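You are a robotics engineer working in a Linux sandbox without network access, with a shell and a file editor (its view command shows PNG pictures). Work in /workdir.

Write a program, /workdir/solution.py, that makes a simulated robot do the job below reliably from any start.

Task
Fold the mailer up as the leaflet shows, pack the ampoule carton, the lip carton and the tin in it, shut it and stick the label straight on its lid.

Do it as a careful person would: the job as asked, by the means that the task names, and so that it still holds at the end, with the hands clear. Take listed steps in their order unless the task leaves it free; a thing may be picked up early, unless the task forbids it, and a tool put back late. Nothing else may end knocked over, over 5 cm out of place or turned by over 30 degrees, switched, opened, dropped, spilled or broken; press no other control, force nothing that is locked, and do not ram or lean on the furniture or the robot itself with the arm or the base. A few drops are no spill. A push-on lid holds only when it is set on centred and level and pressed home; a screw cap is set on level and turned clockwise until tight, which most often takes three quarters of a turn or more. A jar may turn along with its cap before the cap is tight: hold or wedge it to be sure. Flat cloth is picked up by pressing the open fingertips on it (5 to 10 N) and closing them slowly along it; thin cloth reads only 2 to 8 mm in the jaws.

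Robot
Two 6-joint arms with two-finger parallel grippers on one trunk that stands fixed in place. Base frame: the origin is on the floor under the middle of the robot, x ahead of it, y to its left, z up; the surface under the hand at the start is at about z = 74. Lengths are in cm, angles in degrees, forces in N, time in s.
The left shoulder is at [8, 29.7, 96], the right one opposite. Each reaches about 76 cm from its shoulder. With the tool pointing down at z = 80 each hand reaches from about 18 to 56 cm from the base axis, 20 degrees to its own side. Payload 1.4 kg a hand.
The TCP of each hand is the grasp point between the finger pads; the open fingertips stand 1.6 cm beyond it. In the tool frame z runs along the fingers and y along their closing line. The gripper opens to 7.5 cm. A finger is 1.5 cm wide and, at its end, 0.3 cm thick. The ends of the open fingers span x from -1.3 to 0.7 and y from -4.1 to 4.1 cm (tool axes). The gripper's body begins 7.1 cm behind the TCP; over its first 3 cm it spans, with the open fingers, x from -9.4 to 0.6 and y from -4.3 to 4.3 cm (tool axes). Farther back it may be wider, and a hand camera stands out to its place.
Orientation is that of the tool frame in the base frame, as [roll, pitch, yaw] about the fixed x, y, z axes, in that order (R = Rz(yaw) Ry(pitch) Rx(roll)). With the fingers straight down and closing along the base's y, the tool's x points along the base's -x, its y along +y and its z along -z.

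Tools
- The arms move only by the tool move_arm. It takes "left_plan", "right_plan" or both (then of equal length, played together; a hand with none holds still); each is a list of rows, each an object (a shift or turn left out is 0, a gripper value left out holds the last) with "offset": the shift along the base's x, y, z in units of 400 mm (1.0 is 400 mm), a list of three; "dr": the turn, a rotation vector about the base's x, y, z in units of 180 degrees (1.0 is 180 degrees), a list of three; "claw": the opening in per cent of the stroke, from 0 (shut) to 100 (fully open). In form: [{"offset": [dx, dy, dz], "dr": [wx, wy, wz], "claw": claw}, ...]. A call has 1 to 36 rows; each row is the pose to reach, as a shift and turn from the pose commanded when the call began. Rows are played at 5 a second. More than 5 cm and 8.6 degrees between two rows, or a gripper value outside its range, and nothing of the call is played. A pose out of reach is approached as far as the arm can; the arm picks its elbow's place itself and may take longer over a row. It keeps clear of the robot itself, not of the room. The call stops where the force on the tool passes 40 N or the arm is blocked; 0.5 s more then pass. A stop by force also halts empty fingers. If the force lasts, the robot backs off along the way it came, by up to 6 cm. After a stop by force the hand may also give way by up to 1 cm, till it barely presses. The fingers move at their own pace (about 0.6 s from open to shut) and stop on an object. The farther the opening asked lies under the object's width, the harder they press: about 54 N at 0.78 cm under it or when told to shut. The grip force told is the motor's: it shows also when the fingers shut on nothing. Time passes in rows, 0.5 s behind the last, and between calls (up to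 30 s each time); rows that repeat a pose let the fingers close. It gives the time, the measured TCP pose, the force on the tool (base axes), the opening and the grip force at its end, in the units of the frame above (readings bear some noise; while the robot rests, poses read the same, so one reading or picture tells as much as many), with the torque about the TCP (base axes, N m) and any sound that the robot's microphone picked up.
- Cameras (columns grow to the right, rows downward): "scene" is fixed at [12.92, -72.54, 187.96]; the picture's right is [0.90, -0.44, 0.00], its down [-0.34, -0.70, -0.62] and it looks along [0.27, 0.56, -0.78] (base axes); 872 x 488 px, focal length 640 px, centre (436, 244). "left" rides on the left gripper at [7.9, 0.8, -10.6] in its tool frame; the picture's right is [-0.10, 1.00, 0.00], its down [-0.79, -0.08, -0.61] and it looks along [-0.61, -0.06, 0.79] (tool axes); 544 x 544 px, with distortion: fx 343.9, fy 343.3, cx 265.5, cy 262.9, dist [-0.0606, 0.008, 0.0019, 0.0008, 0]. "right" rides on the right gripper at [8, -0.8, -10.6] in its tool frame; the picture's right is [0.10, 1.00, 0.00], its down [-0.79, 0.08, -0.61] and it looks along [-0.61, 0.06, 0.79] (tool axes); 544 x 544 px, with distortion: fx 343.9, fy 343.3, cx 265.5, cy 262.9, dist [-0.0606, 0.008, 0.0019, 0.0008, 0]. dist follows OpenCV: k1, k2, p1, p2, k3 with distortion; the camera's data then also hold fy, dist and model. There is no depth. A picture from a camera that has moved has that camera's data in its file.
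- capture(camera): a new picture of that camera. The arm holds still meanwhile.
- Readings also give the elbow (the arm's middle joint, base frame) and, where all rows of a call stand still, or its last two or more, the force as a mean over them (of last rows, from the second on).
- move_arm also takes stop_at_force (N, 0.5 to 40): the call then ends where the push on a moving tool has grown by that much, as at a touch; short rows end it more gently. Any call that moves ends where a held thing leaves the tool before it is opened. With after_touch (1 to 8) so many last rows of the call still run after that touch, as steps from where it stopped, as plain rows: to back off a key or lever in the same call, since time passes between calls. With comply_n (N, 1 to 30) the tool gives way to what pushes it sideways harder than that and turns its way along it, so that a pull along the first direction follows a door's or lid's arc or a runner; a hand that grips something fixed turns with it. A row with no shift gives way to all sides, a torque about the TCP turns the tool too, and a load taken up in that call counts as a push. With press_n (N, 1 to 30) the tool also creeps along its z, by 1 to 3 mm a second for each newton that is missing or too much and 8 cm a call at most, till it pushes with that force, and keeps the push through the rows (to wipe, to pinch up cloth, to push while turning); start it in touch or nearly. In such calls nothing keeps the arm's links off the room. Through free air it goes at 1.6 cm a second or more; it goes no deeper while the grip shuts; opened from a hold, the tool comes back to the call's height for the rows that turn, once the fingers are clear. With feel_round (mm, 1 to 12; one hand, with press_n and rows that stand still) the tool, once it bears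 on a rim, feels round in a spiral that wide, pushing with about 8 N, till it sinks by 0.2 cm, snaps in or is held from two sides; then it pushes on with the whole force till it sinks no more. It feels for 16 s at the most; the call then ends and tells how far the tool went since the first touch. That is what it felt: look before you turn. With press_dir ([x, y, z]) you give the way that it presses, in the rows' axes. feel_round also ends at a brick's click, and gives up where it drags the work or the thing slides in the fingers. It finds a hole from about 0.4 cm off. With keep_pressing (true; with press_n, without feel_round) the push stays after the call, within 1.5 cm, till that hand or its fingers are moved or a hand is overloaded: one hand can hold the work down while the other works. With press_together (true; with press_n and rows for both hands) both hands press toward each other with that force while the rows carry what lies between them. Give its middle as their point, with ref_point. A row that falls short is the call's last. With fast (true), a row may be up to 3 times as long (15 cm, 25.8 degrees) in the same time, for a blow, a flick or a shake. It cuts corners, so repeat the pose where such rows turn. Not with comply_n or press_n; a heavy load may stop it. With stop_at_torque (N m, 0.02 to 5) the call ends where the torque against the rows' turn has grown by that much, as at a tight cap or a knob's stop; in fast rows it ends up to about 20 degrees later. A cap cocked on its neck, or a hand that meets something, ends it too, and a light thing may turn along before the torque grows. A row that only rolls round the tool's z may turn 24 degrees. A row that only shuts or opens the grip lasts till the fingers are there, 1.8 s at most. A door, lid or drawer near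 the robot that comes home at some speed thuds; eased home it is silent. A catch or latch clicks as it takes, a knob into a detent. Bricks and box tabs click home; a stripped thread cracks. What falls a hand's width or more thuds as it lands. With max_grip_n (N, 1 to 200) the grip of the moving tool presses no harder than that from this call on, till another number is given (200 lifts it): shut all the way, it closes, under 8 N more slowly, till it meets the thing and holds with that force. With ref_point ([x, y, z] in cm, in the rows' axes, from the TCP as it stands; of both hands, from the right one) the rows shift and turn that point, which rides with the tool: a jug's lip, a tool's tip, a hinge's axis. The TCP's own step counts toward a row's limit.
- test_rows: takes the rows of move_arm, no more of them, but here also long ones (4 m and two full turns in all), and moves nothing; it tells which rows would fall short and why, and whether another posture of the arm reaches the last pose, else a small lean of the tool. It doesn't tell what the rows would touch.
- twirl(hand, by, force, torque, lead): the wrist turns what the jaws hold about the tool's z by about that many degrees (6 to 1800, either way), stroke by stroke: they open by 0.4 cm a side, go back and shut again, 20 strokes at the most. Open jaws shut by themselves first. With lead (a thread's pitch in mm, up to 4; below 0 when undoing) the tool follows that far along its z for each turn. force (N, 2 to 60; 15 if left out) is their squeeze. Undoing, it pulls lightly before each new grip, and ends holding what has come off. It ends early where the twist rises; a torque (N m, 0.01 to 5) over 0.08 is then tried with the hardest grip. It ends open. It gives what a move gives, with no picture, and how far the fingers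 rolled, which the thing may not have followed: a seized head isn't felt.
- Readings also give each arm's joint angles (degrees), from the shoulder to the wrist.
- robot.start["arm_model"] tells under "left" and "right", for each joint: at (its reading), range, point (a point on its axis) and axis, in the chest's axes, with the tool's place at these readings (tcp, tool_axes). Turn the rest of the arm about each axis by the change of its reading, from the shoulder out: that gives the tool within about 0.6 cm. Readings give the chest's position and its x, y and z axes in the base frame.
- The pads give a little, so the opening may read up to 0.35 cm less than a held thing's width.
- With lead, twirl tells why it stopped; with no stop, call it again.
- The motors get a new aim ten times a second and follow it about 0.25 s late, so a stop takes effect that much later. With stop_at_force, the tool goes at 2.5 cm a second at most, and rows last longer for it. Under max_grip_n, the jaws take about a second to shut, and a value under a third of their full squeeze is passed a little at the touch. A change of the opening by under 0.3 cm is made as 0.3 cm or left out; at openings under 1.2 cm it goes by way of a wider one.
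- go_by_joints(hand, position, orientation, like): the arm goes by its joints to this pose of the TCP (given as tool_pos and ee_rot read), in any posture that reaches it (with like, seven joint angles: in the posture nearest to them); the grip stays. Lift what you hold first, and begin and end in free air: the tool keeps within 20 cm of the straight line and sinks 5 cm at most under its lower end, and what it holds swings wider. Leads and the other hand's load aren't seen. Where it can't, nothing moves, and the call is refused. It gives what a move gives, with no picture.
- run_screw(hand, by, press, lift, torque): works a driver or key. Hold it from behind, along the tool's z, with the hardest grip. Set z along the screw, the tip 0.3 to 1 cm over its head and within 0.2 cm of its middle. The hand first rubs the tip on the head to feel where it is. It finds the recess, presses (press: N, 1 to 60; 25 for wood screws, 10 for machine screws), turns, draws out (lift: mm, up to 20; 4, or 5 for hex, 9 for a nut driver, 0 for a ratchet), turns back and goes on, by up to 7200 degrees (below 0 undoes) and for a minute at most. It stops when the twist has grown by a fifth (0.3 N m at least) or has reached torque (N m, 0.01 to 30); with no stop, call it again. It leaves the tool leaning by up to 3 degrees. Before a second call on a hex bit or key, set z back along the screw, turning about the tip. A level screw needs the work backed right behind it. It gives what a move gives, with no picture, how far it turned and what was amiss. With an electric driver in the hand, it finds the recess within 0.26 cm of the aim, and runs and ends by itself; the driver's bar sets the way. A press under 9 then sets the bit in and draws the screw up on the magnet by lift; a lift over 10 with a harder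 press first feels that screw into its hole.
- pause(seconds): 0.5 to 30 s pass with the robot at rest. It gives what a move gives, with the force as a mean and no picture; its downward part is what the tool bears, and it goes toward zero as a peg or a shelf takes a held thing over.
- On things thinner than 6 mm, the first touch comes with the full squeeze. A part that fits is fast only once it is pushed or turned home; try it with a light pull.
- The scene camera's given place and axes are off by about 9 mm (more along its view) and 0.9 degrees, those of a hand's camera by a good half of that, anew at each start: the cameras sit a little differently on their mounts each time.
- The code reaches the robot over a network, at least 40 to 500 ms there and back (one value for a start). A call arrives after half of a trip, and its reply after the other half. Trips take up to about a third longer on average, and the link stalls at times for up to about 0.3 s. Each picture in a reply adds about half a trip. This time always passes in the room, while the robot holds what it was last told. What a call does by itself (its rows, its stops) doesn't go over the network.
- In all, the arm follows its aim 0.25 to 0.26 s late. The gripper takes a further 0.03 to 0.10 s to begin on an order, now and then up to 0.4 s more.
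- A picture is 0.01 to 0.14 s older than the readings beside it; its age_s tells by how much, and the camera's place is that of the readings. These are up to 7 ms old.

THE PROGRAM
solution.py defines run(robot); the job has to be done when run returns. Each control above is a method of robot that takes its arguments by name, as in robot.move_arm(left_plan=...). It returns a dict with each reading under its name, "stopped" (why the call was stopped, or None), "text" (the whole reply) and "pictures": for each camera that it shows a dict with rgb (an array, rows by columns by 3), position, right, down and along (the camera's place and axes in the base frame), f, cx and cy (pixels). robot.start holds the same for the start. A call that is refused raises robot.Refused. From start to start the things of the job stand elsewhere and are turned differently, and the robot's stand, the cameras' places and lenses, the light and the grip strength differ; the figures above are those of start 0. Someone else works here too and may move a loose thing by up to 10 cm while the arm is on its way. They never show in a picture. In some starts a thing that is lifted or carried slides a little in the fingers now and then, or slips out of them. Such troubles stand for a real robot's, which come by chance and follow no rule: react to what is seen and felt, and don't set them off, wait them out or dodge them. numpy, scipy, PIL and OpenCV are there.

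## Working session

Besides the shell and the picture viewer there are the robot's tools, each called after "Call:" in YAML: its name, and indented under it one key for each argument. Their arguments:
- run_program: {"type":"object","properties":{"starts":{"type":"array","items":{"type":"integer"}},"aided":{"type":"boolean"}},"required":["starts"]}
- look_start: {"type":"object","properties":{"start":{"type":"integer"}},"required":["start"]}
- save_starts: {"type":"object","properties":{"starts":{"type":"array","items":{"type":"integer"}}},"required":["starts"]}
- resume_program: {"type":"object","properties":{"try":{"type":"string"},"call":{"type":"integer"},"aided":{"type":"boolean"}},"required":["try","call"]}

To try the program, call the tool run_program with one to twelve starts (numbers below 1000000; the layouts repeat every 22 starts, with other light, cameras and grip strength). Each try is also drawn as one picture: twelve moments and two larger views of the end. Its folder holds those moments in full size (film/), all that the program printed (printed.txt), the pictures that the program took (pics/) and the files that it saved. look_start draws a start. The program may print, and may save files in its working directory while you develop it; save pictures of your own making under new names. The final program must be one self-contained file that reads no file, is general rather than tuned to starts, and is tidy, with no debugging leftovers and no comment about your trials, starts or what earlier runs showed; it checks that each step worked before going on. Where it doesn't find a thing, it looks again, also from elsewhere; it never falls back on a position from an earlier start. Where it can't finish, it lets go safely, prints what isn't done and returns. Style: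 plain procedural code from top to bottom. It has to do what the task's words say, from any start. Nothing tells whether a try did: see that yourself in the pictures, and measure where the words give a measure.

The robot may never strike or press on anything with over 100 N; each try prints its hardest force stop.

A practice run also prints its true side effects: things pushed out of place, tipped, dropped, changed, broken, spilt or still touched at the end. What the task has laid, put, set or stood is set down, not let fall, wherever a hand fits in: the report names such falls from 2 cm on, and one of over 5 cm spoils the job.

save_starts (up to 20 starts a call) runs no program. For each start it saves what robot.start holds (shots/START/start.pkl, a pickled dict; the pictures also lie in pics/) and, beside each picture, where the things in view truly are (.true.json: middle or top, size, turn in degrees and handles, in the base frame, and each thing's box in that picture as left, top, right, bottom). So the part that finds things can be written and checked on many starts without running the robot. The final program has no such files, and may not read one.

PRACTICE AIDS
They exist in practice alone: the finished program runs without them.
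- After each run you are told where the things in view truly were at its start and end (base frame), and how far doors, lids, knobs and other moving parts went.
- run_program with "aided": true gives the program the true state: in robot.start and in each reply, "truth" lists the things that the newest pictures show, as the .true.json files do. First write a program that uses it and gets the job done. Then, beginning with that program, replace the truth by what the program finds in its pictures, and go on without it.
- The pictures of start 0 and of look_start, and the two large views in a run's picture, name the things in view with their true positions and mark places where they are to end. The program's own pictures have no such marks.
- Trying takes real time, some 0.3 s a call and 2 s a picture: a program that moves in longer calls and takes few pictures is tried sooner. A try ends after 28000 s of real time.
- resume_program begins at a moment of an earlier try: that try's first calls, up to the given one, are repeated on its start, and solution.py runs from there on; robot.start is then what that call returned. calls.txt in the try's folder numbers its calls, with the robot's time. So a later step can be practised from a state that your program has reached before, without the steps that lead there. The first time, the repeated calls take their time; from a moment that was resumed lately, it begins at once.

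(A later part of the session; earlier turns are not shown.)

```bash
cd /workdir && cat src/10_arm.py src/20_mailer.py
```

```text
"""Folds the mailer, packs the three goods in it, shuts it and sticks the label on its lid.

Lengths are in cm, angles in degrees and forces in N. Places on the mailer are given as
(u, v, z): u along the floor to the right, v toward the lid, z above the table. A hand's
strokes are written as for the right hand, and mirrored in u for the left.
"""
import re
from collections import namedtuple
from itertools import product
from types import SimpleNamespace

import cv2
import numpy as np
from scipy.optimize import least_squares
from scipy.spatial import cKDTree
from scipy.spatial.transform import Rotation

HANDS = ('left', 'right')
OTHER = {'left': 'right', 'right': 'left'}
OUTWARD = {'left': -1, 'right': 1}
TABLE = 74.0
X, Y, Z = np.eye(3)
S = SimpleNamespace()


class Failed(Exception):
    """A step that could not be done."""


# ---------------------------------------------------------------- geometry

def about(axis, degrees):
    return Rotation.from_rotvec(np.multiply.outer(degrees, axis), degrees=True).as_matrix()


def turn_between(a, b):
    """The rotation vector, in degrees, that takes orientation a to b."""
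    return Rotation.from_matrix(b @ np.swapaxes(a, -1, -2)).as_rotvec(degrees=True)


def turned(vector):
    return Rotation.from_rotvec(vector, degrees=True).as_matrix()


def cos_sin(degrees):
    return np.cos(np.radians(degrees)), np.sin(np.radians(degrees))


def wrap(degrees, period=360):
    return (degrees + period / 2) % period - period / 2


def length(vectors):
    return np.linalg.norm(vectors, axis=-1)


# ---------------------------------------------------------------- the arms

LIMITS = np.array([[-148, 173], [-88, 118], [22, 175], [-88, 88], [2, 178], [-118, 118]], float)
STIFFNESS = np.array([80, 80, 80, 10, 10, 10.0])
JOINT_FRICTION = np.array([0.3, 0.9, 0.55, 0.45, 0.4, 0.4])
TOOL_DOWN = np.diag([-1.0, 1.0, -1.0])
FINGERTIP = 1.6
WRIST_TO_TIP = np.array([4.4, 0, 16.63 + FINGERTIP])
FULL_GAP = 7.5
BEAM = (16.3, 88.7)


def row_of_balls(link, first, last, radius, count):
    return [(link, *centre, radius) for centre in np.linspace(first, last, count)]


# Link (upper arm, forearm, wrist, hand), centre in that link's frame and radius.
ARM_BALLS = np.array(
    row_of_balls(0, (0, 0, 13), (0, 0, 26.4), 4.2, 3)
    + row_of_balls(1, (0, 0, 0), (2.3, 0, 6), 5.5, 2)
    + row_of_balls(1, (4, 0, 7), (21, 0, 5), 3.2, 6)
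    + row_of_balls(1, (24.6, 0, 6), (24.6, 0, 6), 4.6, 1)
    + row_of_balls(2, (0.4, 0, 6), (4.5, 0, 2.6), 2.9, 3)
    + row_of_balls(2, (5, 0, 0), (7.2, 0, -1.2), 2.8, 2)
    + row_of_balls(2, (7.5, 0, 1), (7.5, 0, 2.4), 2.6, 2)
    + row_of_balls(3, (-4.4, 0, -19.6), (-4.4, 0, -13.6), 3.0, 3)
    + row_of_balls(3, (-8, -2.9, -10.2), (-0.8, -2.9, -10.2), 1.6, 4)
    + row_of_balls(3, (-8, 2.9, -10.2), (-0.8, 2.9, -10.2), 1.6, 4)
    + row_of_balls(3, (-8, 0, -10.2), (-0.8, 0, -10.2), 1.6, 2)
    + row_of_balls(3, (1, 0, -13.1), (6, 0, -13.1), 1.2, 3)
    + row_of_balls(3, (8.5, 0, -13), (8.5, 0, -13), 2.2, 1))
# A finger as balls: x and z from its tip, and radius.
FINGER_BALLS = np.array([(0, -0.5, 0.5), (-0.4, -2, 0.7), (0, -4, 0.7), (-2.3, -4, 0.7),
                         (-0.2, -6.6, 0.9), (-2.2, -6.6, 0.9), (-4.2, -6.6, 0.9)])

NO_LOAD = np.zeros((0, 4))

# A waypoint: the middle between the fingertips, the tool's axes, the push and the opening.
Way = namedtuple('Way', 'p R push gap')


def shoulder(hand):
    return np.array([6, -30.0 * OUTWARD[hand], 96])


def joints_for(hand, p, R):
    """Joint angles for stacks of fingertip poses; an elbow angle of zero marks those out of reach."""
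    side = -OUTWARD[hand]
    wrist = p - R @ WRIST_TO_TIP - shoulder(hand)
    azimuth = np.degrees(np.arctan2(wrist[:, 1], wrist[:, 0]))
    pitch, roll, spin = Rotation.from_matrix(about(Z, -azimuth) @ R @ TOOL_DOWN).as_euler('YXZ', degrees=True).T
    out = length(wrist[:, :2]) - 2 + 7.4 * cos_sin(pitch)[1]
    up = wrist[:, 2] + 7.4 * cos_sin(pitch)[0]
    upper, fore = 26.4, np.hypot(24.5, 6)
    cosine = (out ** 2 + up ** 2 - upper ** 2 - fore ** 2) / (2 * upper * fore)
    bend = np.arccos(np.clip(cosine, -1, 1))
    second = np.degrees(np.arctan2(out, up) - np.arctan2(fore * np.sin(bend), upper + fore * np.cos(bend)))
    third = np.degrees(bend + np.arctan2(6, 24.5)) - 100 * np.maximum(cosine - 1, 0)
    return np.column_stack([-side * azimuth, second, third, pitch - second - third + 180, 90 + side * roll, side * spin])


def link_frames(hand, q):
    """Origins and axes of the upper arm, the forearm, the wrist and the fingertips."""
    side = -OUTWARD[hand]
    swing = about(Z, -side * q[:, 0])
    upper = swing @ about(Y, q[:, 1])
    fore = upper @ about(Y, q[:, 2] - 90)
    wrist = fore @ about(Y, q[:, 3] - 90)
    tool = wrist @ about(X, side * (q[:, 4] - 90)) @ about(Z, side * q[:, 5]) @ TOOL_DOWN
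    root = shoulder(hand) + swing @ [2, 0, 0]
    elbow = root + upper @ [0, 0, 26.4]
    joint = elbow + fore @ [24.5, 0, 6] + wrist @ [0, 0, -7.4]
    return np.stack([root, elbow, joint, joint + tool @ WRIST_TO_TIP], 1), np.stack([upper, fore, wrist, tool], 1)


def tip_poses(hand, q):
    origins, axes = link_frames(hand, q)
    return origins[:, 3], axes[:, 3]


def joints_of(hand, ways):
    return joints_for(hand, np.array([w.p for w in ways]), np.array([w.R for w in ways]))


def yielding(hand, q):
    """By how many degrees each joint gives way to one newton at the fingertips, along each axis."""
    here = tip_poses(hand, q)[0]
    levers = np.stack([tip_poses(hand, q + nudge)[0] - here for nudge in 0.01 * np.eye(6)], 1) / np.radians(0.01) / 100
    return np.degrees(levers / STIFFNESS[:, None])


def loaded_joints(hand, ways):
    """The joint angles of the waypoints, and those to command so that the soft joints give their push."""
    q, push = joints_of(hand, ways), np.array([w.push for w in ways])
    return q, (q + np.einsum('njk,nk->nj', yielding(hand, q), push) if push.any() else q)


def limit_margin(q):
    return min((q - LIMITS[:, 0]).min(), (LIMITS[:, 1] - q).min())


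def arm_balls(hand, q, gaps):
    """Centres (row, ball, xyz) and radii of the balls that fill the arm, then its fingers, then what they hold."""
    origins, axes = link_frames(hand, q)
    link = ARM_BALLS[:, 0].astype(int)
    centres = [origins[:, link] + np.einsum('nbij,bj->nbi', axes[:, link], ARM_BALLS[:, 1:4])]
    for side in (-1, 1):
        across = side * (np.asarray(gaps)[:, None] / 2 + 0.1 - 0.1 * FINGER_BALLS[:, 1])
        local = np.stack(np.broadcast_arrays(FINGER_BALLS[:, 0], across, FINGER_BALLS[:, 1]), -1)
        centres.append(origins[:, 3:] + np.einsum('nij,nbj->nbi', axes[:, 3], local))
    load = S.load[hand]
    centres.append(origins[:, 3:] + np.einsum('nij,bj->nbi', axes[:, 3], load[:, :3]))
    return np.concatenate(centres, 1), np.r_[ARM_BALLS[:, 4], FINGER_BALLS[:, 2], FINGER_BALLS[:, 2], load[:, 3]]


def between(a, b, share):
    return Way(a.p + share * (b.p - a.p), turned(share * turn_between(a.R, b.R)) @ a.R,
               a.push + share * (b.push - a.push), a.gap + share * (b.gap - a.gap))


def steps_between(a, b, cm, degrees):
    return max(1, int(np.ceil(max(length(b.p - a.p) / cm, length(turn_between(a.R, b.R)) / degrees,
                                  length(b.push - a.push) / 8, abs(b.gap - a.gap) / (1.2 * cm)))))


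def filled(plans, cm, degrees):
    """The hands' waypoints with steps between them, in equal number for each hand."""
    dense = {hand: [ways[0]] for hand, ways in plans.items()}
    for k in range(1, len(next(iter(plans.values())))):
        count = max(steps_between(ways[k - 1], ways[k], cm, degrees) for ways in plans.values())
        for hand, ways in plans.items():
            dense[hand] += [between(ways[k - 1], ways[k], (i + 1) / count) for i in range(count)]
    return dense


# ---------------------------------------------------------------- moving

def reading(hand):
    """The fingertips' pose as the robot reads it."""
    R = Rotation.from_euler('xyz', S.reply[hand + '_ee_rot'], degrees=True).as_matrix()
    return Way(S.reply[hand + '_tool_pos'] + FINGERTIP * R[:, 2], R, np.zeros(3), S.reply[hand + '_finger_gap'])


def felt(hand):
    """The push of the fingertips, from how far the joints lag behind their command."""
    now, sent = joints_of(hand, [reading(hand), S.sent[hand]])
    return np.linalg.lstsq(yielding(hand, now[None])[0], sent - now - S.lead[hand] * JOINT_FRICTION)[0]


def start_from_reading(hand, gap):
    S.aim[hand] = S.sent[hand] = reading(hand)._replace(gap=gap)
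    S.lead[hand] = np.zeros(6)


def commands(hand, ways):
    """Poses to command for these waypoints, ahead of them by the load and by the joints' friction."""
    q = loaded_joints(hand, ways)[1]
    if limit_margin(q[1:]) < -3:
        raise Failed(f'the {hand} hand cannot reach a place')
    leads = [S.lead[hand]]
    for step in np.diff(q, axis=0):
        leads.append(np.clip(leads[-1] + step / 0.25, -1, 1))
    S.lead[hand] = leads[-1]
    q = np.clip(q + np.array(leads) * JOINT_FRICTION, LIMITS[:, 0] + 0.5, LIMITS[:, 1] - 0.5)
    poses = [Way(p, R, np.zeros(3), w.gap) for p, R, w in zip(*tip_poses(hand, q), ways)]
    return [S.sent[hand]] + poses[1:]


def row_for(origin, way):
    shift = way.p - origin.p - FINGERTIP * (way.R[:, 2] - origin.R[:, 2])
    return {'offset': (shift / 40).tolist(), 'dr': (turn_between(origin.R, way.R) / 180).tolist(),
            'claw': float(np.clip(100 * way.gap / FULL_GAP, 0, 100))}


def out_of_reach():
    misses = re.findall(r'short by ([\d.]+) cm and ([\d.]+) degree', S.reply['text'])
    return any(float(cm) > 1.5 or float(degrees) > 8 for cm, degrees in misses)


def move(plans, cm=3.5, degrees=7, settle=1, carrying=False, **options):
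    """Takes the hands through their waypoints together. Tells whether they went without a stop.

    Card that slides off a finger also stops a call; unless a thing is being carried, the hands then go on.
    """
    dense = filled({hand: [S.aim[hand], *ways] for hand, ways in plans.items()}, cm, degrees)
    rows = {hand: commands(hand, ways) for hand, ways in dense.items()}
    rows = {hand: ways + ways[-1:] * settle for hand, ways in rows.items()}
    for _ in range(20):
        rows = filled({hand: [S.sent[hand], *ways[1:]] for hand, ways in rows.items()}, 4.6, 8.3)
        S.reply = S.robot.move_arm(**{hand + '_plan': [row_for(ways[0], w) for w in ways[1:37]]
                                      for hand, ways in rows.items()}, **options)
        stopped = S.reply['stopped'] or ''
        S.clicks += S.reply['text'].count('click')
        if stopped or out_of_reach():
            held, aims = dict(S.sent), dict(S.aim)
            for hand in HANDS if stopped else plans:
                start_from_reading(hand, S.sent[hand].gap)
            if carrying or 'left the tool' not in stopped:
                return False
            S.aim.update(aims)
            rows = {hand: ways[int(re.search(r'row (\d+)', stopped)[1]) - 1:] for hand, ways in rows.items()}
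            rows = {hand: rows.get(hand, [held[hand]] * len(rows[next(iter(rows))])) for hand in HANDS}
            continue
        rows = {hand: ways[min(36, len(ways) - 1):] for hand, ways in rows.items()}
        S.sent.update({hand: ways[0] for hand, ways in rows.items()})
        if len(rows[next(iter(rows))]) == 1:
            S.aim.update({hand: ways[-1] for hand, ways in plans.items()})
            return True
    return False


def together(plans, cm=1.2, **options):
    if not move(plans, cm, **options):
        raise Failed('a hand was stopped on its way')


def stroke(hand, ways, cm=1.2, **options):
    together({hand: ways}, cm, **options)


def grip(hand, gap, force=200, wait=0):
    stroke(hand, [S.aim[hand]._replace(gap=gap)], cm=FULL_GAP, settle=1 + round(5 * wait), max_grip_n=force)


def shifted(way, shift):
    return way._replace(p=way.p + shift, push=np.zeros(3))


# ---------------------------------------------------------------- the mailer

CARD = 0.3
FLOOR_U, FLOOR_V, WALL = 10.33, 5.65, 6.8
EAR_U, TOP_U, INNER_U, FLAP_U = 10.0, 17.12, 17.8, 24.35
LID_V, TUCK_V, WING_U = 12.45, 23.38, 9.25
EAR = np.array([(EAR_U, 6.05), (15.1, 6.05), (15.1, 10.8), (12.75, 12.2), (EAR_U, 12.2)])
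WING = np.array([(WING_U, 12.7), (9.9, 12.75), (11.3, 13.35), (13.0, 14.7), (14.4, 16.6), (15.05, 18.8),
                 (15.05, 20.7), (WING_U, 22.8)])

# A panel: the one it hangs on, a point of its hinge, the way it runs from there, and its flat outline.
Panel = namedtuple('Panel', 'parent hinge runs outline')


def rectangle(u0, u1, v0, v1):
    return np.array([(u0, v0), (u1, v0), (u1, v1), (u0, v1)])


def blank_panels():
    panels = {
        'floor': Panel(None, (0, 0), Y, rectangle(-FLOOR_U, FLOOR_U, -FLOOR_V, FLOOR_V)),
        'front wall': Panel('floor', (0, -FLOOR_V), -Y, rectangle(-EAR_U, EAR_U, -LID_V, -FLOOR_V)),
        'back wall': Panel('floor', (0, FLOOR_V), Y, rectangle(-EAR_U, EAR_U, FLOOR_V, LID_V)),
        'lid': Panel('back wall', (0, LID_V), Y, rectangle(-WING_U, WING_U, LID_V, TUCK_V)),
        'tuck flap': Panel('lid', (0, TUCK_V), Y, np.array([(-8.75, TUCK_V), (8.75, TUCK_V), (8.75, 27.5), (8.2, 28.9),
                                                           (6.8, 29.5), (-6.8, 29.5), (-8.2, 28.9), (-8.75, 27.5)]))}
    for side, s in OUTWARD.items():
        for name, parent, hinge, outline in (
                ('front ear', 'front wall', EAR_U, EAR * (1, -1)),
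                ('back ear', 'back wall', EAR_U, EAR),
                ('wing', 'lid', WING_U, WING),
                ('outer wall', 'floor', FLOOR_U, rectangle(FLOOR_U, TOP_U, -FLOOR_V, FLOOR_V)),
                ('wall top', side + ' outer wall', TOP_U, rectangle(TOP_U, INNER_U, -5.35, 5.35)),
                ('inner wall', side + ' wall top', INNER_U,
                 np.array([(INNER_U, -5.3), (FLAP_U, -4.95), (FLAP_U, 4.95), (INNER_U, 5.3)]))):
            panels[f'{side} {name}'] = Panel(parent, (s * hinge, 0), s * X, outline * (s, 1))
    return panels


PANELS = blank_panels()


def panel_frames(folds):
    """For each panel the turn and shift that take its flat outline to its place on the mailer."""
    frames = {None: (np.eye(3), CARD / 2 * Z)}
    for name, panel in PANELS.items():
        R, t = frames[panel.parent]
        fold, hinge = about(np.cross(panel.runs, Z), folds.get(name, 0.0)), np.array([*panel.hinge, 0])
        frames[name] = R @ fold, t + R @ (hinge - fold @ hinge)
    return frames


def grid_in(outline, step):
    low, high = outline.min(0), outline.max(0)
    axes = [np.linspace(a, b, int(np.ceil((b - a) / step)) + 1) for a, b in zip(low, high)]
    contour = outline.astype(np.float32)
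    return np.array([p for p in product(*axes) if cv2.pointPolygonTest(contour, p, True) > -0.2])


def along_outline(outline, step):
    return np.vstack([np.linspace(a, b, int(np.ceil(length(b - a) / step)), endpoint=False)
                      for a, b in zip(outline, np.roll(outline, -1, 0))])


PANEL_POINTS = {name: grid_in(panel.outline, 1.3) for name, panel in PANELS.items()}
BLANK_OUTLINE = np.pad(np.vstack([along_outline(panel.outline, 3) for panel in PANELS.values()]), ((0, 0), (0, 1)))


def placed(pose, points):
    """Points of a thing's own frame in the base frame, for its pose (x, y, yaw) on the table."""
    return np.asarray(points) @ about(Z, pose[2]).T + (pose[0], pose[1], TABLE)


def mailer_points(folds, without=()):
    frames = panel_frames(folds)
    return placed(S.mailer, np.vstack([points @ frames[name][0][:, :2].T + frames[name][1]
                                       for name, points in PANEL_POINTS.items() if name not in without]))


def tool(lean=0, forward=0, yaw=0, spin=0):
    """Tool axes on the mailer. At zero the fingers point down and close along u, with the camera in front.

    The hand leans out to its own side and the fingers point forward; a spin of 90 puts the camera outside.
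    """
    return about(Z, -yaw) @ about(Y, lean) @ about(X, forward) @ about(Z, spin + 90) @ TOOL_DOWN


def at(hand, place, R, gap=0.0, push=(0, 0, 0), finger=None, pose=None):
    """A waypoint on the mailer, mirrored for the left hand.

    With finger (a direction), it is the tip of the finger on that side that comes to the place.
    """
    place = np.array(place, float)
    if finger is not None:
        place -= np.sign(R[:, 1] @ finger) * gap / 2 * R[:, 1]
    pose = S.mailer if pose is None else pose
    to_base = about(Z, pose[2]) @ np.diag([OUTWARD[hand], 1, 1])
    return Way(placed(pose, np.zeros(3)) + to_base @ place + S.slip[hand],
               S.twist[hand] @ to_base @ R @ np.diag([1, OUTWARD[hand], 1]), to_base @ np.array(push, float), gap)


def dip(R):
    """How far the lowest corner of the shut fingers lies under the middle of their tips."""
    return 0.5 * abs(R[2, 0]) + 0.3 * abs(R[2, 1])


def tip_on_mailer(hand):
    offset = reading(hand).p - S.slip[hand] - placed(S.mailer, np.zeros(3))
    return offset @ about(Z, S.mailer[2]) * (OUTWARD[hand], 1, 1)


# ---------------------------------------------------------------- choosing postures and routes

SIZES = {'tray': (13, 30, 2.2), 'feeder': (12, 11.8, 7.6), 'label': (6, 8, 7.6)}


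def obstacles(without=(), sweeps=()):
    """Points of all that stands on the table, with the mailer also in the given further states of folding."""
    clouds = [mailer_points({**S.folds, **folds}, without) for folds in ({}, *sweeps)]
    for name, (width, depth, height) in SIZES.items():
        if name in S.places and name not in without:
            top = grid_in(rectangle(-width / 2, width / 2, -depth / 2, depth / 2), 1.5)
            clouds += [placed(S.places[name], np.c_[top, np.full(len(top), z)]) for z in np.arange(height, 0, -2.5)]
    points = np.vstack([*clouds, shoulder('left') - 50 * X])
    return cKDTree(points[points[:, 2] > TABLE + 0.9])


def swept(hand, ways):
    """The balls that the arm fills along these waypoints, as it stands and as it is commanded."""
    dense = filled({hand: list(ways)}, 3, 10)[hand]
    q, commanded = loaded_joints(hand, dense)
    gaps, strain = [w.gap for w in dense], length((commanded - q)[:, 3:] * (1.4, 1, 0.5)).max()
    if commanded is not q:
        q, gaps = np.vstack([q, commanded]), gaps * 2
    centres, radii = arm_balls(hand, q, gaps)
    trees = {radius: cKDTree(centres[:, radii == radius].reshape(-1, 3)) for radius in np.unique(radii)}
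    return SimpleNamespace(q=q, centres=centres, radii=radii, real=len(dense), strain=strain, trees=trees)


def room_for(arm, cloud, other):
    """For each step, the least room between an arm and the other arm, the robot's beam, the table and the things on it."""
    centres = arm.centres[:arm.real]
    rooms = [(cloud.query(centres, distance_upper_bound=9)[0] - arm.radii).min(1),
             (centres[..., 2] - TABLE - arm.radii)[:, :len(ARM_BALLS)].min(1)]
    ahead, above = arm.centres[:, 5:, 0] - BEAM[0], arm.centres[:, 5:, 2] - BEAM[1]
    rooms.append((np.hypot(np.maximum(ahead, 0), np.maximum(above, 0)) - arm.radii[5:]).min(1))
    for radius, tree in other.trees.items() if other else ():
        rooms.append((tree.query(arm.centres, distance_upper_bound=radius + 10)[0] - arm.radii).min(1) - radius - 1)
    return np.concatenate(rooms).reshape(-1, arm.real).min(0)


def trouble(hand, ways, cloud, other):
    """A cost that grows as the waypoints near the joints' limits, a stretched arm, a strained wrist or a collision."""
    arm = swept(hand, ways)
    margin = limit_margin(arm.q)
    if margin < 1:
        return 1000 - margin
    room = room_for(arm, cloud, other).min()
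    return (max(7 - margin, 0) + 0.1 * max(55 - arm.q[:, 2].min(), 0) + 0.3 * max(arm.strain - 9, 0) + 5 * max(arm.strain - 16, 0)
            + 4 * max(1.5 - room, 0) + 30 * max(0.3 - room, 0))


def standing(hand):
    return swept(hand, [S.aim[hand]])


def choose(hand, make, cloud, other, **choices):
    """The arguments for make whose waypoints are the least trouble. Of each choice the first is liked best."""
    ranked = sorted(product(*(enumerate(values) for values in choices.values())), key=lambda c: sum(k for k, _ in c))
    best, least = None, np.inf
    for combination in ranked:
        cost = 0.5 * sum(k for k, _ in combination)
        if cost >= least:
            break
        arguments = dict(zip(choices, (value for _, value in combination)))
        cost += trouble(hand, make(**arguments), cloud, other)
        if cost < least:
            best, least = arguments, cost
    if least >= 1000:
        raise Failed(f'the {hand} hand finds no posture for its work')
    return best


def by_joints(hand, nodes):
    """Waypoints that lead from node to node evenly in all joints."""
    q = joints_of(hand, nodes)
    ways = []
    for k, node in enumerate(nodes[1:]):
        if 0 in (k, len(nodes) - 2 - k) and length(node.p - nodes[k].p) == 0:
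            continue
        count = steps_between(nodes[k], node, 3, 6)
        inner = tip_poses(hand, np.linspace(q[k], q[k + 1], count + 1))
        gaps = np.linspace(nodes[k].gap, node.gap, count + 1)
        ways += [Way(p, R, np.zeros(3), gap) for p, R, gap in zip(*inner, gaps)][1:-1] + [node]
    return ways


def parked(hand, gap):
    return Way(np.array([31, -27.0 * OUTWARD[hand], TABLE + 20]), TOOL_DOWN, np.zeros(3), gap)


def travel(hand, goal, **options):
    """Goes through free air by the most direct route that keeps clear."""
    here = shifted(S.aim[hand], 0)
    cloud, other, out = obstacles(), standing(OTHER[hand]), -OUTWARD[hand] * Y
    detours = [0 * Z, 5 * Z, 5 * out + 2 * Z, 3 * Z - 6 * X, 11 * Z, 7 * out + 3 * Z - 8 * X, 9 * Z - 7 * X, 12 * out + 6 * Z - 4 * X]
    best, least = None, np.inf
    for first, last in sorted(product(detours, detours), key=lambda pair: length(np.array(pair)).sum()):
        cost = 0.15 * (length(first) + length(last))
        if cost >= least:
            break
        ways = by_joints(hand, [here, shifted(here, first), shifted(goal, last), goal])
        arm = swept(hand, [here, *ways])
        if limit_margin(arm.q) > -2:
            room = room_for(arm, cloud, other)
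            cost += (np.maximum(3 - room, 0) ** 2).sum() + 30 * max(0.5 - room.min(), 0) + max(3 - limit_margin(arm.q), 0)
            if cost < least:
                best, least = ways, cost
    if best is None:
        raise Failed(f'the {hand} hand finds no way to its work')
    stroke(hand, best, cm=4, degrees=8, **options)


def park(hand):
    travel(hand, parked(hand, S.aim[hand].gap))
```

```bash
cd /workdir && cat src/40_fold.py src/45_walls.py
```

```text
# ---------------------------------------------------------------- laying the blank straight

def room_round(pose):
    """The room between the flat blank at this pose and the tray or the feeder."""
    points = placed(pose, BLANK_OUTLINE)
    rooms = []
    for name in ('tray', 'feeder'):
        local = (points - placed(S.places[name], np.zeros(3))) @ about(Z, S.places[name][2])
        beyond = np.abs(local[:, :2]) - np.array(SIZES[name][:2]) / 2
        rooms.append((length(np.maximum(beyond, 0)) + np.minimum(beyond.max(1), 0)).min())
    return rooms


def work_pose(x):
    """The straight pose at this distance that leaves most room beside the side flaps and suits both arms."""
    def cost(y):
        tray, feeder = room_round((x, y, -90))
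        return 3 * max(4.5 - tray, 0) + 3 * max(6 - feeder, 0) + 0.25 * abs(y)
    return np.array([x, min(np.arange(-22, 22, 0.5), key=cost), -90])


def next_pose(goal):
    """Where the next drag should take the blank: nearer to the goal, clear of the other things, on the table."""
    turn = wrap(goal[2] - S.mailer[2])
    turn /= np.ceil(max(abs(turn), 1) / 40)

    def cost(pose):
        total = 0.2 * length(pose[:2] - goal[:2])
        for share in (0.35, 0.7, 1):
            on_way = S.mailer + share * (pose - S.mailer)
            ahead = placed(on_way, BLANK_OUTLINE)[:, 0]
            total += sum(max(1.5 - room, 0) for room in room_round(on_way))
            total += max(max(BEAM[0] + 1.5, S.edge - 7) - ahead.min(), 0) + max(ahead.max() - S.edge - 46.5, 0)
        return total
    shifts = np.arange(-10, 10.1, 1.25)
    return min((np.array([goal[0] + dx, goal[1] + dy, S.mailer[2] + turn]) for dx, dy in product(shifts, shifts)), key=cost)


def drag(target):
    """Both hands press on the card and carry it over the table to the target pose."""
    start = S.mailer.copy()
    poses = [start + share * (target - start) for share in np.linspace(0, 1, 5)]
    spots = list(product(np.linspace(-4.5, 4.5, 4), (1, 3, 8)))
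    if S.folds.get('front wall', 0) < 5:
        spots += [*product((-15, -12, -8, 8, 12, 15), (-2, 1, 3)), *product((-6, 0, 6), (-9, -3, 15))]
    spots = np.pad(spots, ((0, 0), (0, 1)))
    tracks = np.array([placed(pose, spots) for pose in poses])
    middle = tracks[2].mean(0)
    plans = {}
    for hand in HANDS:
        liked = np.array([min(middle[0] - 2, 42), 0.7 * middle[1] - 9 * OUTWARD[hand], TABLE])
        off_table = np.maximum(S.edge + 3 - tracks[..., 0].min(0), 0)
        track = tracks[:, np.argmin(length(tracks[2] - liked) + 9 * off_table)]

        def make(lean, forward, yaw):
            R = tool(lean, forward, yaw)
            ahead = about(Z, 90) @ (track[-1] - track[0]) * (OUTWARD[hand], 1, 0)
            pull = 3.8 * ahead / max(length(ahead), 0.5)
            steps = ([(track[0], 9, 0), (track[0], 1.5, 0), (track[0], -0.1, 0), (track[0], -0.1, -8 * Z)]
                     + [(p, -0.1, pull - 8 * Z) for p in track] + [(track[-1], -0.1, -7 * Z), (track[-1], 0, 0), (track[-1], 9, 0)])
            return [at(hand, (0, 0, CARD + dip(R) + z), R, push=push + np.zeros(3), pose=(*p[:2], -90)) for p, z, push in steps]
        other = swept('left', plans['left']) if plans else None
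        plans[hand] = make(**choose(hand, make, obstacles(), other, lean=(25, 35, 15), forward=(10, 20, 30, 0), yaw=(0, 20, 40)))
    arrive({hand: ways[0] for hand, ways in plans.items()})
    for part, cm in ((slice(1, 2), 3), (slice(2, -1), 0.9), (slice(-1, None), 3)):
        if not move({hand: ways[part] for hand, ways in plans.items()}, cm, settle=0):
            raise Failed('the hands were stopped while they moved the blank')
    S.mailer = target


def arrive(goals):
    """Brings both hands to their goals, the one first that the other is less in the way of."""
    cloud = obstacles()
    costs = {hand: trouble(hand, [goal], cloud, standing(OTHER[hand])) for hand, goal in goals.items()}
    order = sorted(goals, key=costs.get)
    if costs[order[0]] > 6:
        park(order[1])
    for hand in order:
        travel(hand, goals[hand])


def lay_straight(x):
    for _ in range(9):
        goal = work_pose(x)
        if length(goal[:2] - S.mailer[:2]) < 1.5 and abs(wrap(goal[2] - S.mailer[2])) < 5:
            return
        drag(next_pose(goal))
        find_mailer()
    raise Failed('the blank could not be laid straight')


# ---------------------------------------------------------------- creasing flaps that lie on the table

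def hold_down(hand, places, avoid, sweeps=(), force=25):
    """Presses the mailer on the table with the shut fingers, out of the way of the other hand's waypoints."""
    def make(place, lean, forward, yaw):
        R = tool(lean, forward, yaw)
        return [at(hand, (*place, z + CARD + dip(R)), R, push=push)
                for z, push in ((9, (0, 0, 0)), (1.8, (0, 0, 0)), (-0.1, (0, 0, 0)), (-0.1, (0, 0, -force)))]
    chosen = choose(hand, make, obstacles(sweeps=sweeps), swept(OTHER[hand], avoid),
                    place=places, lean=(20, 30, 10, 40), forward=(10, 0, 20, -10), yaw=(0, -25, 25, -50, 50))
    arrive({hand: make(**chosen)[0], OTHER[hand]: avoid[0]})
    look(hand)
    ways = make(**chosen)
    stroke(hand, ways[:2], cm=3, settle=0)
    stroke(hand, ways[2:], cm=0.7)


def let_go(hand):
    here = S.aim[hand]
    stroke(hand, [shifted(here, 0.3 * Z), shifted(here, 8.5 * Z)], cm=2.5, settle=0)


# A flap that lies on the table: a point of its hinge, the way it runs from there and how far.
Flap = namedtuple('Flap', 'hinge runs span')


def round_hinge(flap, angle, radius, behind=0.45, lowest=0.5):
    """The place just behind the flap's outer face at this angle and distance from its hinge."""
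    c, s = cos_sin(angle)
    place = flap.hinge + flap.runs * (radius * c + behind * s)
    return place + Z * max(CARD / 2 + radius * s - behind * c, lowest)


def leaning(flap, R, lean):
    return about(np.cross(flap.runs, Z), -lean) @ R


def pry_ways(hand, flap, R, floor=0.0, edge=0.0):
    """The upright finger meets the table beside the flap, pushes on its edge and lifts it by friction."""
    def beside(out, z, inward=0, down=0):
        return at(hand, flap.hinge + flap.runs * (flap.span + 0.3 + out) + z * Z, R, push=-inward * flap.runs - down * Z)
    lift = []
    for angle in np.linspace(0, 48, 4):
        c, s = cos_sin(angle)
        lift.append(at(hand, flap.hinge + flap.runs * (0.3 + edge + flap.span * c) + Z * (floor + 0.3 + flap.span * s), R,
                       push=-7.5 * (c * flap.runs + 0.3 * s * Z)))
    return SimpleNamespace(over=[beside(1.3, 9), beside(1.3, 3)], touch=[beside(1.3, dip(R)), beside(1.3, dip(R) - 0.1, down=6)],
                           push=[beside(1.3, floor, 2, 4), beside(0, floor, 10, 4), beside(0, floor, 7.5, 3)], lift=lift,
                           leave=[beside(0.5, 0.75 * flap.span + 0.5), beside(1.8, 0.6 * flap.span)])


def joined(parts):
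    return [way for ways in vars(parts).values() for way in ways]


def pry(hand, flap, R):
    stroke(hand, pry_ways(hand, flap, R).over, cm=3)
    look(hand)
    ways = pry_ways(hand, flap, R)
    stroke(hand, ways.over[1:] + ways.touch, cm=0.8)
    floor = tip_on_mailer(hand)[2]
    stroke(hand, pry_ways(hand, flap, R, floor).push, cm=0.6)
    edge = np.clip((tip_on_mailer(hand) - flap.hinge) @ flap.runs - flap.span - 0.3, -0.8, 0.8)
    ways = pry_ways(hand, flap, R, floor, edge)
    stroke(hand, ways.lift, cm=1.6, settle=0)
    stroke(hand, ways.leave, cm=2)


def scoop_ways(hand, flap, R, leans, radius, top):
    """The leaning finger gets under the raised edge and carries the flap round its hinge to the top angle."""
    def way(angle, distance, push=(0, 0, 0)):
        tilted = leaning(flap, R, np.interp(angle, (0, 70), leans))
        return at(hand, round_hinge(flap, angle, distance, lowest=dip(tilted) + 0.15), tilted, push=push)
    span = flap.span
    enter = [way(30, span + 3), way(0, span + 1.5), way(0, span - 0.6), way(20, span - 0.9), way(40, span - 1.4)]
    carry = [way(angle, radius) for angle in np.linspace(60, top, 2 + int(top - 60) // 18)]
    if top < 170:
        return SimpleNamespace(enter=enter, carry=carry, leave=[way(top - 25, span), way(top - 40, span + 3)])
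    return SimpleNamespace(enter=enter, carry=carry + [way(top + 3, radius, -4 * Z)],
                           leave=[way(150, radius), way(120, radius), way(95, radius + 0.5), way(72, span + 0.5), way(62, span + 4)])


def crease(hand, name, flap, postures, leans, radius, top, hold_places, pressed=0.0):
    """Lifts a flap off the table and folds it to the top angle, while the other hand holds the blank down."""
    cloud = obstacles(without=[name])
    upright = choose(hand, lambda R: joined(pry_ways(hand, flap, R)), cloud, None, R=postures)['R']
    scoop = choose(hand, lambda R, leans: joined(scoop_ways(hand, flap, R, leans, radius, top)), cloud, None, R=postures, leans=leans)
    path = joined(pry_ways(hand, flap, upright)) + joined(scoop_ways(hand, flap, radius=radius, top=top, **scoop))
    hold_down(OTHER[hand], hold_places, path, [{name: angle} for angle in np.arange(90, top + 1, 40)])
    for _ in range(3):
        pry(hand, flap, upright)
        look(hand)
        if raised(name):
            break
    ways = scoop_ways(hand, flap, radius=radius, top=top, **scoop)
    stroke(hand, ways.enter[:1], cm=3, settle=0)
    stroke(hand, ways.enter[1:] + ways.carry, settle=1 + round(5 * pressed))
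    stroke(hand, ways.leave, cm=1.8)
    look(hand)
    let_go(OTHER[hand])


def raised(name):
    return True


def fold_front_wall():
    flap = Flap(np.array([2.5, -FLOOR_V, 0]), -Y, WALL)
    crease('right', 'front wall', flap, [tool(lean, spin=90) for lean in (12, 20, 5)], [(25, 35), (15, 30), (8, 25), (4, 15)],
           4.8, 172, [(0, 3.8), (1, 3.8), (2, 4.2)])


def lift_side_flap(hand):
    flap = Flap(np.array([17.5, 0, 0]), X, FLAP_U - 17.5)
    crease(hand, hand + ' inner wall', flap, [tool(0, forward, yaw) for yaw in (0, 15) for forward in (5, 12, 18)],
           [(45, 45), (35, 40), (25, 35)], 5, 85, [(3, 0), (5, 0)])


def fold_back_ear(hand):
    flap = Flap(np.array([EAR_U, 8.5, 0]), X, 5.1)
    crease(hand, hand + ' back ear', flap, [tool(0, forward, yaw) for yaw in (0, 15, 25) for forward in (8, 15, 22)],
           [(45, 45), (35, 40), (25, 35)], 3.5, 172, [(3, 4), (5, 3.5)], pressed=1.5)


# ---------------------------------------------------------------- folding flaps that stand

def lead_round(hand, ways):
    """Goes through waypoints whose push is a mere direction, with the force that the crease is felt to need.

    The hand that holds the mailer pushes against it.
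    """
    holder, force = S.aim[OTHER[hand]], 0.0
    for way in ways:
        push = force * way.push
        together({hand: [way._replace(push=push)], OTHER[hand]: [holder._replace(push=holder.push - 0.8 * push * (1, 1, 0))]}, 1.5)
        force = np.clip(felt(hand) @ way.push, 0, 11)


def pinch_fold_ways(hand, hinge, runs, toward, R, radius, start, flat=True):
    """One open finger leads a standing flap round its hinge; both may then press it flat on the panel it hangs on."""
    def way(angle, push=0.0, behind=0.5, room=1.0):
        c, s = cos_sin(angle)
        height = radius * s - behind * c
        gap = height + room if angle > 95 else radius + room
        return at(hand, hinge + runs * (radius * c + behind * s) + toward * height, R, gap, push * (toward * c - runs * s), toward)

    def off(near):
        return shifted(near, -6.5 * near.R[:, 2])
    first = min(start, 20) - 20
    parts = SimpleNamespace(enter=[off(way(first)), way(first)], carry=[way(angle, 1) for angle in (*np.linspace(first + 30, 90, 7), 105, 120)])
    if flat:
        parts.carry.append(way(135, 1))
        parts.close = [way(145, room=0.15)]
        parts.shut = [at(hand, hinge - 0.75 * radius * runs + 0.15 * toward, R)]
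        parts.leave = [way(150, room=0.3), way(130), way(110), way(90, behind=1.0), off(way(90, behind=1.0))]
    else:
        parts.close = [way(100)]
        parts.leave = [way(80), way(55, behind=1.0), off(way(55, behind=1.0))]
    return parts


def pinch_fold(hand, ways, pressed=0.0):
    holder = S.aim[OTHER[hand]]
    stroke(hand, ways.enter, cm=2.5, settle=0)
    lead_round(hand, ways.carry)
    together({hand: ways.close, OTHER[hand]: [holder]})
    if pressed:
        stroke(hand, ways.shut, settle=round(5 * pressed), max_grip_n=40)


def hold_front_wall(hand, avoid):
    """Takes the front wall from above, sets it a little short of upright and presses it on the table."""
    def make(u, lean):
        R = about(X, 4) @ tool(lean, spin=90)
        return [at(hand, (u, -FLOOR_V - 0.25, z), R, gap, (0, 0, -down))
                for z, gap, down in ((10, 4, 0), (7, 4, 0), (4.5, 3, 0), (4.5, 0, 0), (4.5, 0, 14))]
    chosen = choose(hand, make, obstacles(without=['front wall']), swept(OTHER[hand], avoid), u=(3.5, 5, 6.2), lean=(15, 25, 35))
    arrive({hand: make(**chosen)[0], OTHER[hand]: avoid[0]})
    look(hand)
    ways = make(**chosen)
    stroke(hand, ways[:3], cm=2.5)
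    grip(hand, 0)
    stroke(hand, ways[4:])


def release(hand, gap=3, back=7):
    stroke(hand, [shifted(S.aim[hand], 0)], settle=0)
    grip(hand, gap)
    stroke(hand, [shifted(S.aim[hand], back * Z)], cm=2.5, settle=0)


def fold_front_ear(hand):
    name = hand + ' front ear'

    def make(lean, forward):
        hinge = np.array([EAR_U + 0.3, -FLOOR_V - 0.15, 2.6])
        return pinch_fold_ways(hand, hinge, X, Y, tool(lean, forward, spin=90), 3.6, S.folds.get(name, 0))
    chosen = choose(hand, lambda **choice: joined(make(**choice)), obstacles(without=[name, 'front wall']), None,
                    lean=(28, 20, 12), forward=(6, 0))
    hold_front_wall(OTHER[hand], joined(make(**chosen)))
    look(hand)
    ways = make(**chosen)
    pinch_fold(hand, ways, pressed=1.0)
    stroke(hand, ways.leave, max_grip_n=200)
    look(hand)
    release(OTHER[hand])


# ---------------------------------------------------------------- the back wall and the double side walls

def back_wall_ways(hand, start, end, forward):
    """The fingers take the standing back ear from above and turn with it round the back wall's hinge."""
    def way(angle, gap=0.0, back_off=0.0):
        R = tool(0, forward + angle - start)
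        pinch = np.array([EAR_U + 0.2, FLOOR_V, CARD / 2]) + about(X, angle) @ (0, 4.9, 2.9)
        return at(hand, pinch + (1.2 - back_off) * R[:, 2], R, gap)
    return SimpleNamespace(take=[way(start, 4, 7), way(start, 4, 4), way(start, 4)],
                           carry=[way(angle) for angle in np.linspace(start, end, 9)],
                           back=[way(angle) for angle in np.linspace(end, 0.5 * (end - 5), 4)],
                           leave=[way(0.5 * (end - 5), 4), way(0.5 * (end - 5), 4, 7)])


def raise_back_wall(hand):
    """Raises the back wall in two goes, as the wrist cannot turn far enough in one, and keeps hold of it."""
    path = joined(back_wall_ways(hand, 0, 64, -2)) + joined(back_wall_ways(hand, 27, 86, -2))
    hold_down(OTHER[hand], [(3, -1), (5, -1), (1, -1)], path, [{'back wall': angle} for angle in (30, 60, 75, 88)], force=8)
    for end in (64, 86):
        stroke(hand, back_wall_ways(hand, S.folds.get('back wall', 0), end, -2).take[:1], cm=2.5)
        look(hand)
        ways = back_wall_ways(hand, S.folds.get('back wall', 0), end, -2)
        stroke(hand, ways.take, cm=2)
        grip(hand, 0, force=40)
        stroke(hand, ways.carry, degrees=5)
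        look(hand)
        if end < 80:
            stroke(hand, ways.back)
            grip(hand, 4)
            stroke(hand, ways.leave, cm=2.5)
            expect(back_wall=27)
    expect(back_wall=86)
    let_go(OTHER[hand])


def roll_ways(hand, forward):
    """The shut fingers raise the side flap; then one holds the outer wall while the other leads the inner wall down."""
    flap = Flap(np.array([FLOOR_U, -0.7, 0]), X, FLAP_U - FLOOR_U)

    def behind(angle, radius, lean, gap):
        R = tool(lean, forward)
        return at(hand, round_hinge(flap, angle, radius, lowest=1.0), R, gap, finger=Z)

    def astride(outer, inner):
        across = np.array(inner) - outer
        R = tool(np.degrees(np.arctan2(across[1], -across[0])), forward)
        return at(hand, ((outer[0] + inner[0]) / 2, flap.hinge[1], (outer[1] + inner[1]) / 2), R, length(across))
    return SimpleNamespace(
        enter=[behind(25, 18, 45, 0), behind(0, 16, 45, 0), behind(0, 12, 45, 0)],
        carry=[behind(20, 11.3, 50, 0), behind(40, 10.8, 58, 2.5), behind(55, 10.6, 62, 5), behind(72, 10.6, 62, 7.3),
               behind(88, 10.6, 62, 7.3), astride((10.5, 3.6), (7.2, 10.2))],
        roll=[astride((10.45, 3.6), (6.1, 8.8)), astride((10.45, 3.6), (5.7, 7.1)), astride((10.45, 3.6), (6, 5.4)),
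              astride((10.45, 3.4), (6.8, 3.7))])


def roll_side(hand):
    parts = [f'{hand} {name}' for name in ('outer wall', 'wall top', 'inner wall', 'front ear', 'back ear')]
    chosen = choose(hand, lambda forward: joined(roll_ways(hand, forward)), obstacles(without=parts), standing(OTHER[hand]),
                    forward=(28, 24, 20, 15))
    travel(hand, roll_ways(hand, **chosen).enter[0])
    look(hand)
    ways = roll_ways(hand, **chosen)
    stroke(hand, ways.enter, cm=1.8)
    stroke(hand, ways.carry + ways.roll)
    seat_tabs(hand, tool(0, chosen['forward']))
    expect(**{hand + ' outer wall': 90, hand + ' wall top': 84, hand + ' inner wall': 96})


def seat_tabs(hand, R):
    """A firm pinch brings the tabs over the floor's slots; a light one slides down the wall and draws them in."""
    def way(z, gap, down=0):
        return at(hand, (FLOOR_U + 0.1 - max(gap, 0.9) / 2, 0, z), R, gap, (0, 0, -down))
    clicks = S.clicks
    for squeeze in (9, 7, 12, 9):
        stroke(hand, [way(1.4, 3.4), way(1.4, 3.4, 3), way(1.4, 0, 5)], cm=0.8, settle=2)
        stroke(hand, [way(1.3, 1.5), way(3.3, 1.5)])
        grip(hand, 0, force=squeeze, wait=1)
        log('grasp', S.reply[hand + '_grasp_force'])
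        for down in range(11, 32, 3):
            stroke(hand, [way(3.3, 0, down)])
            if S.clicks >= clicks + 2 or tip_on_mailer(hand)[2] < 1.7:
                break
        stroke(hand, [way(tip_on_mailer(hand)[2] + 0.3, 0, 9)], max_grip_n=200)
        if S.clicks > clicks or DRY:
            return
    raise Failed(f'the tabs of the {hand} wall did not click home')
```

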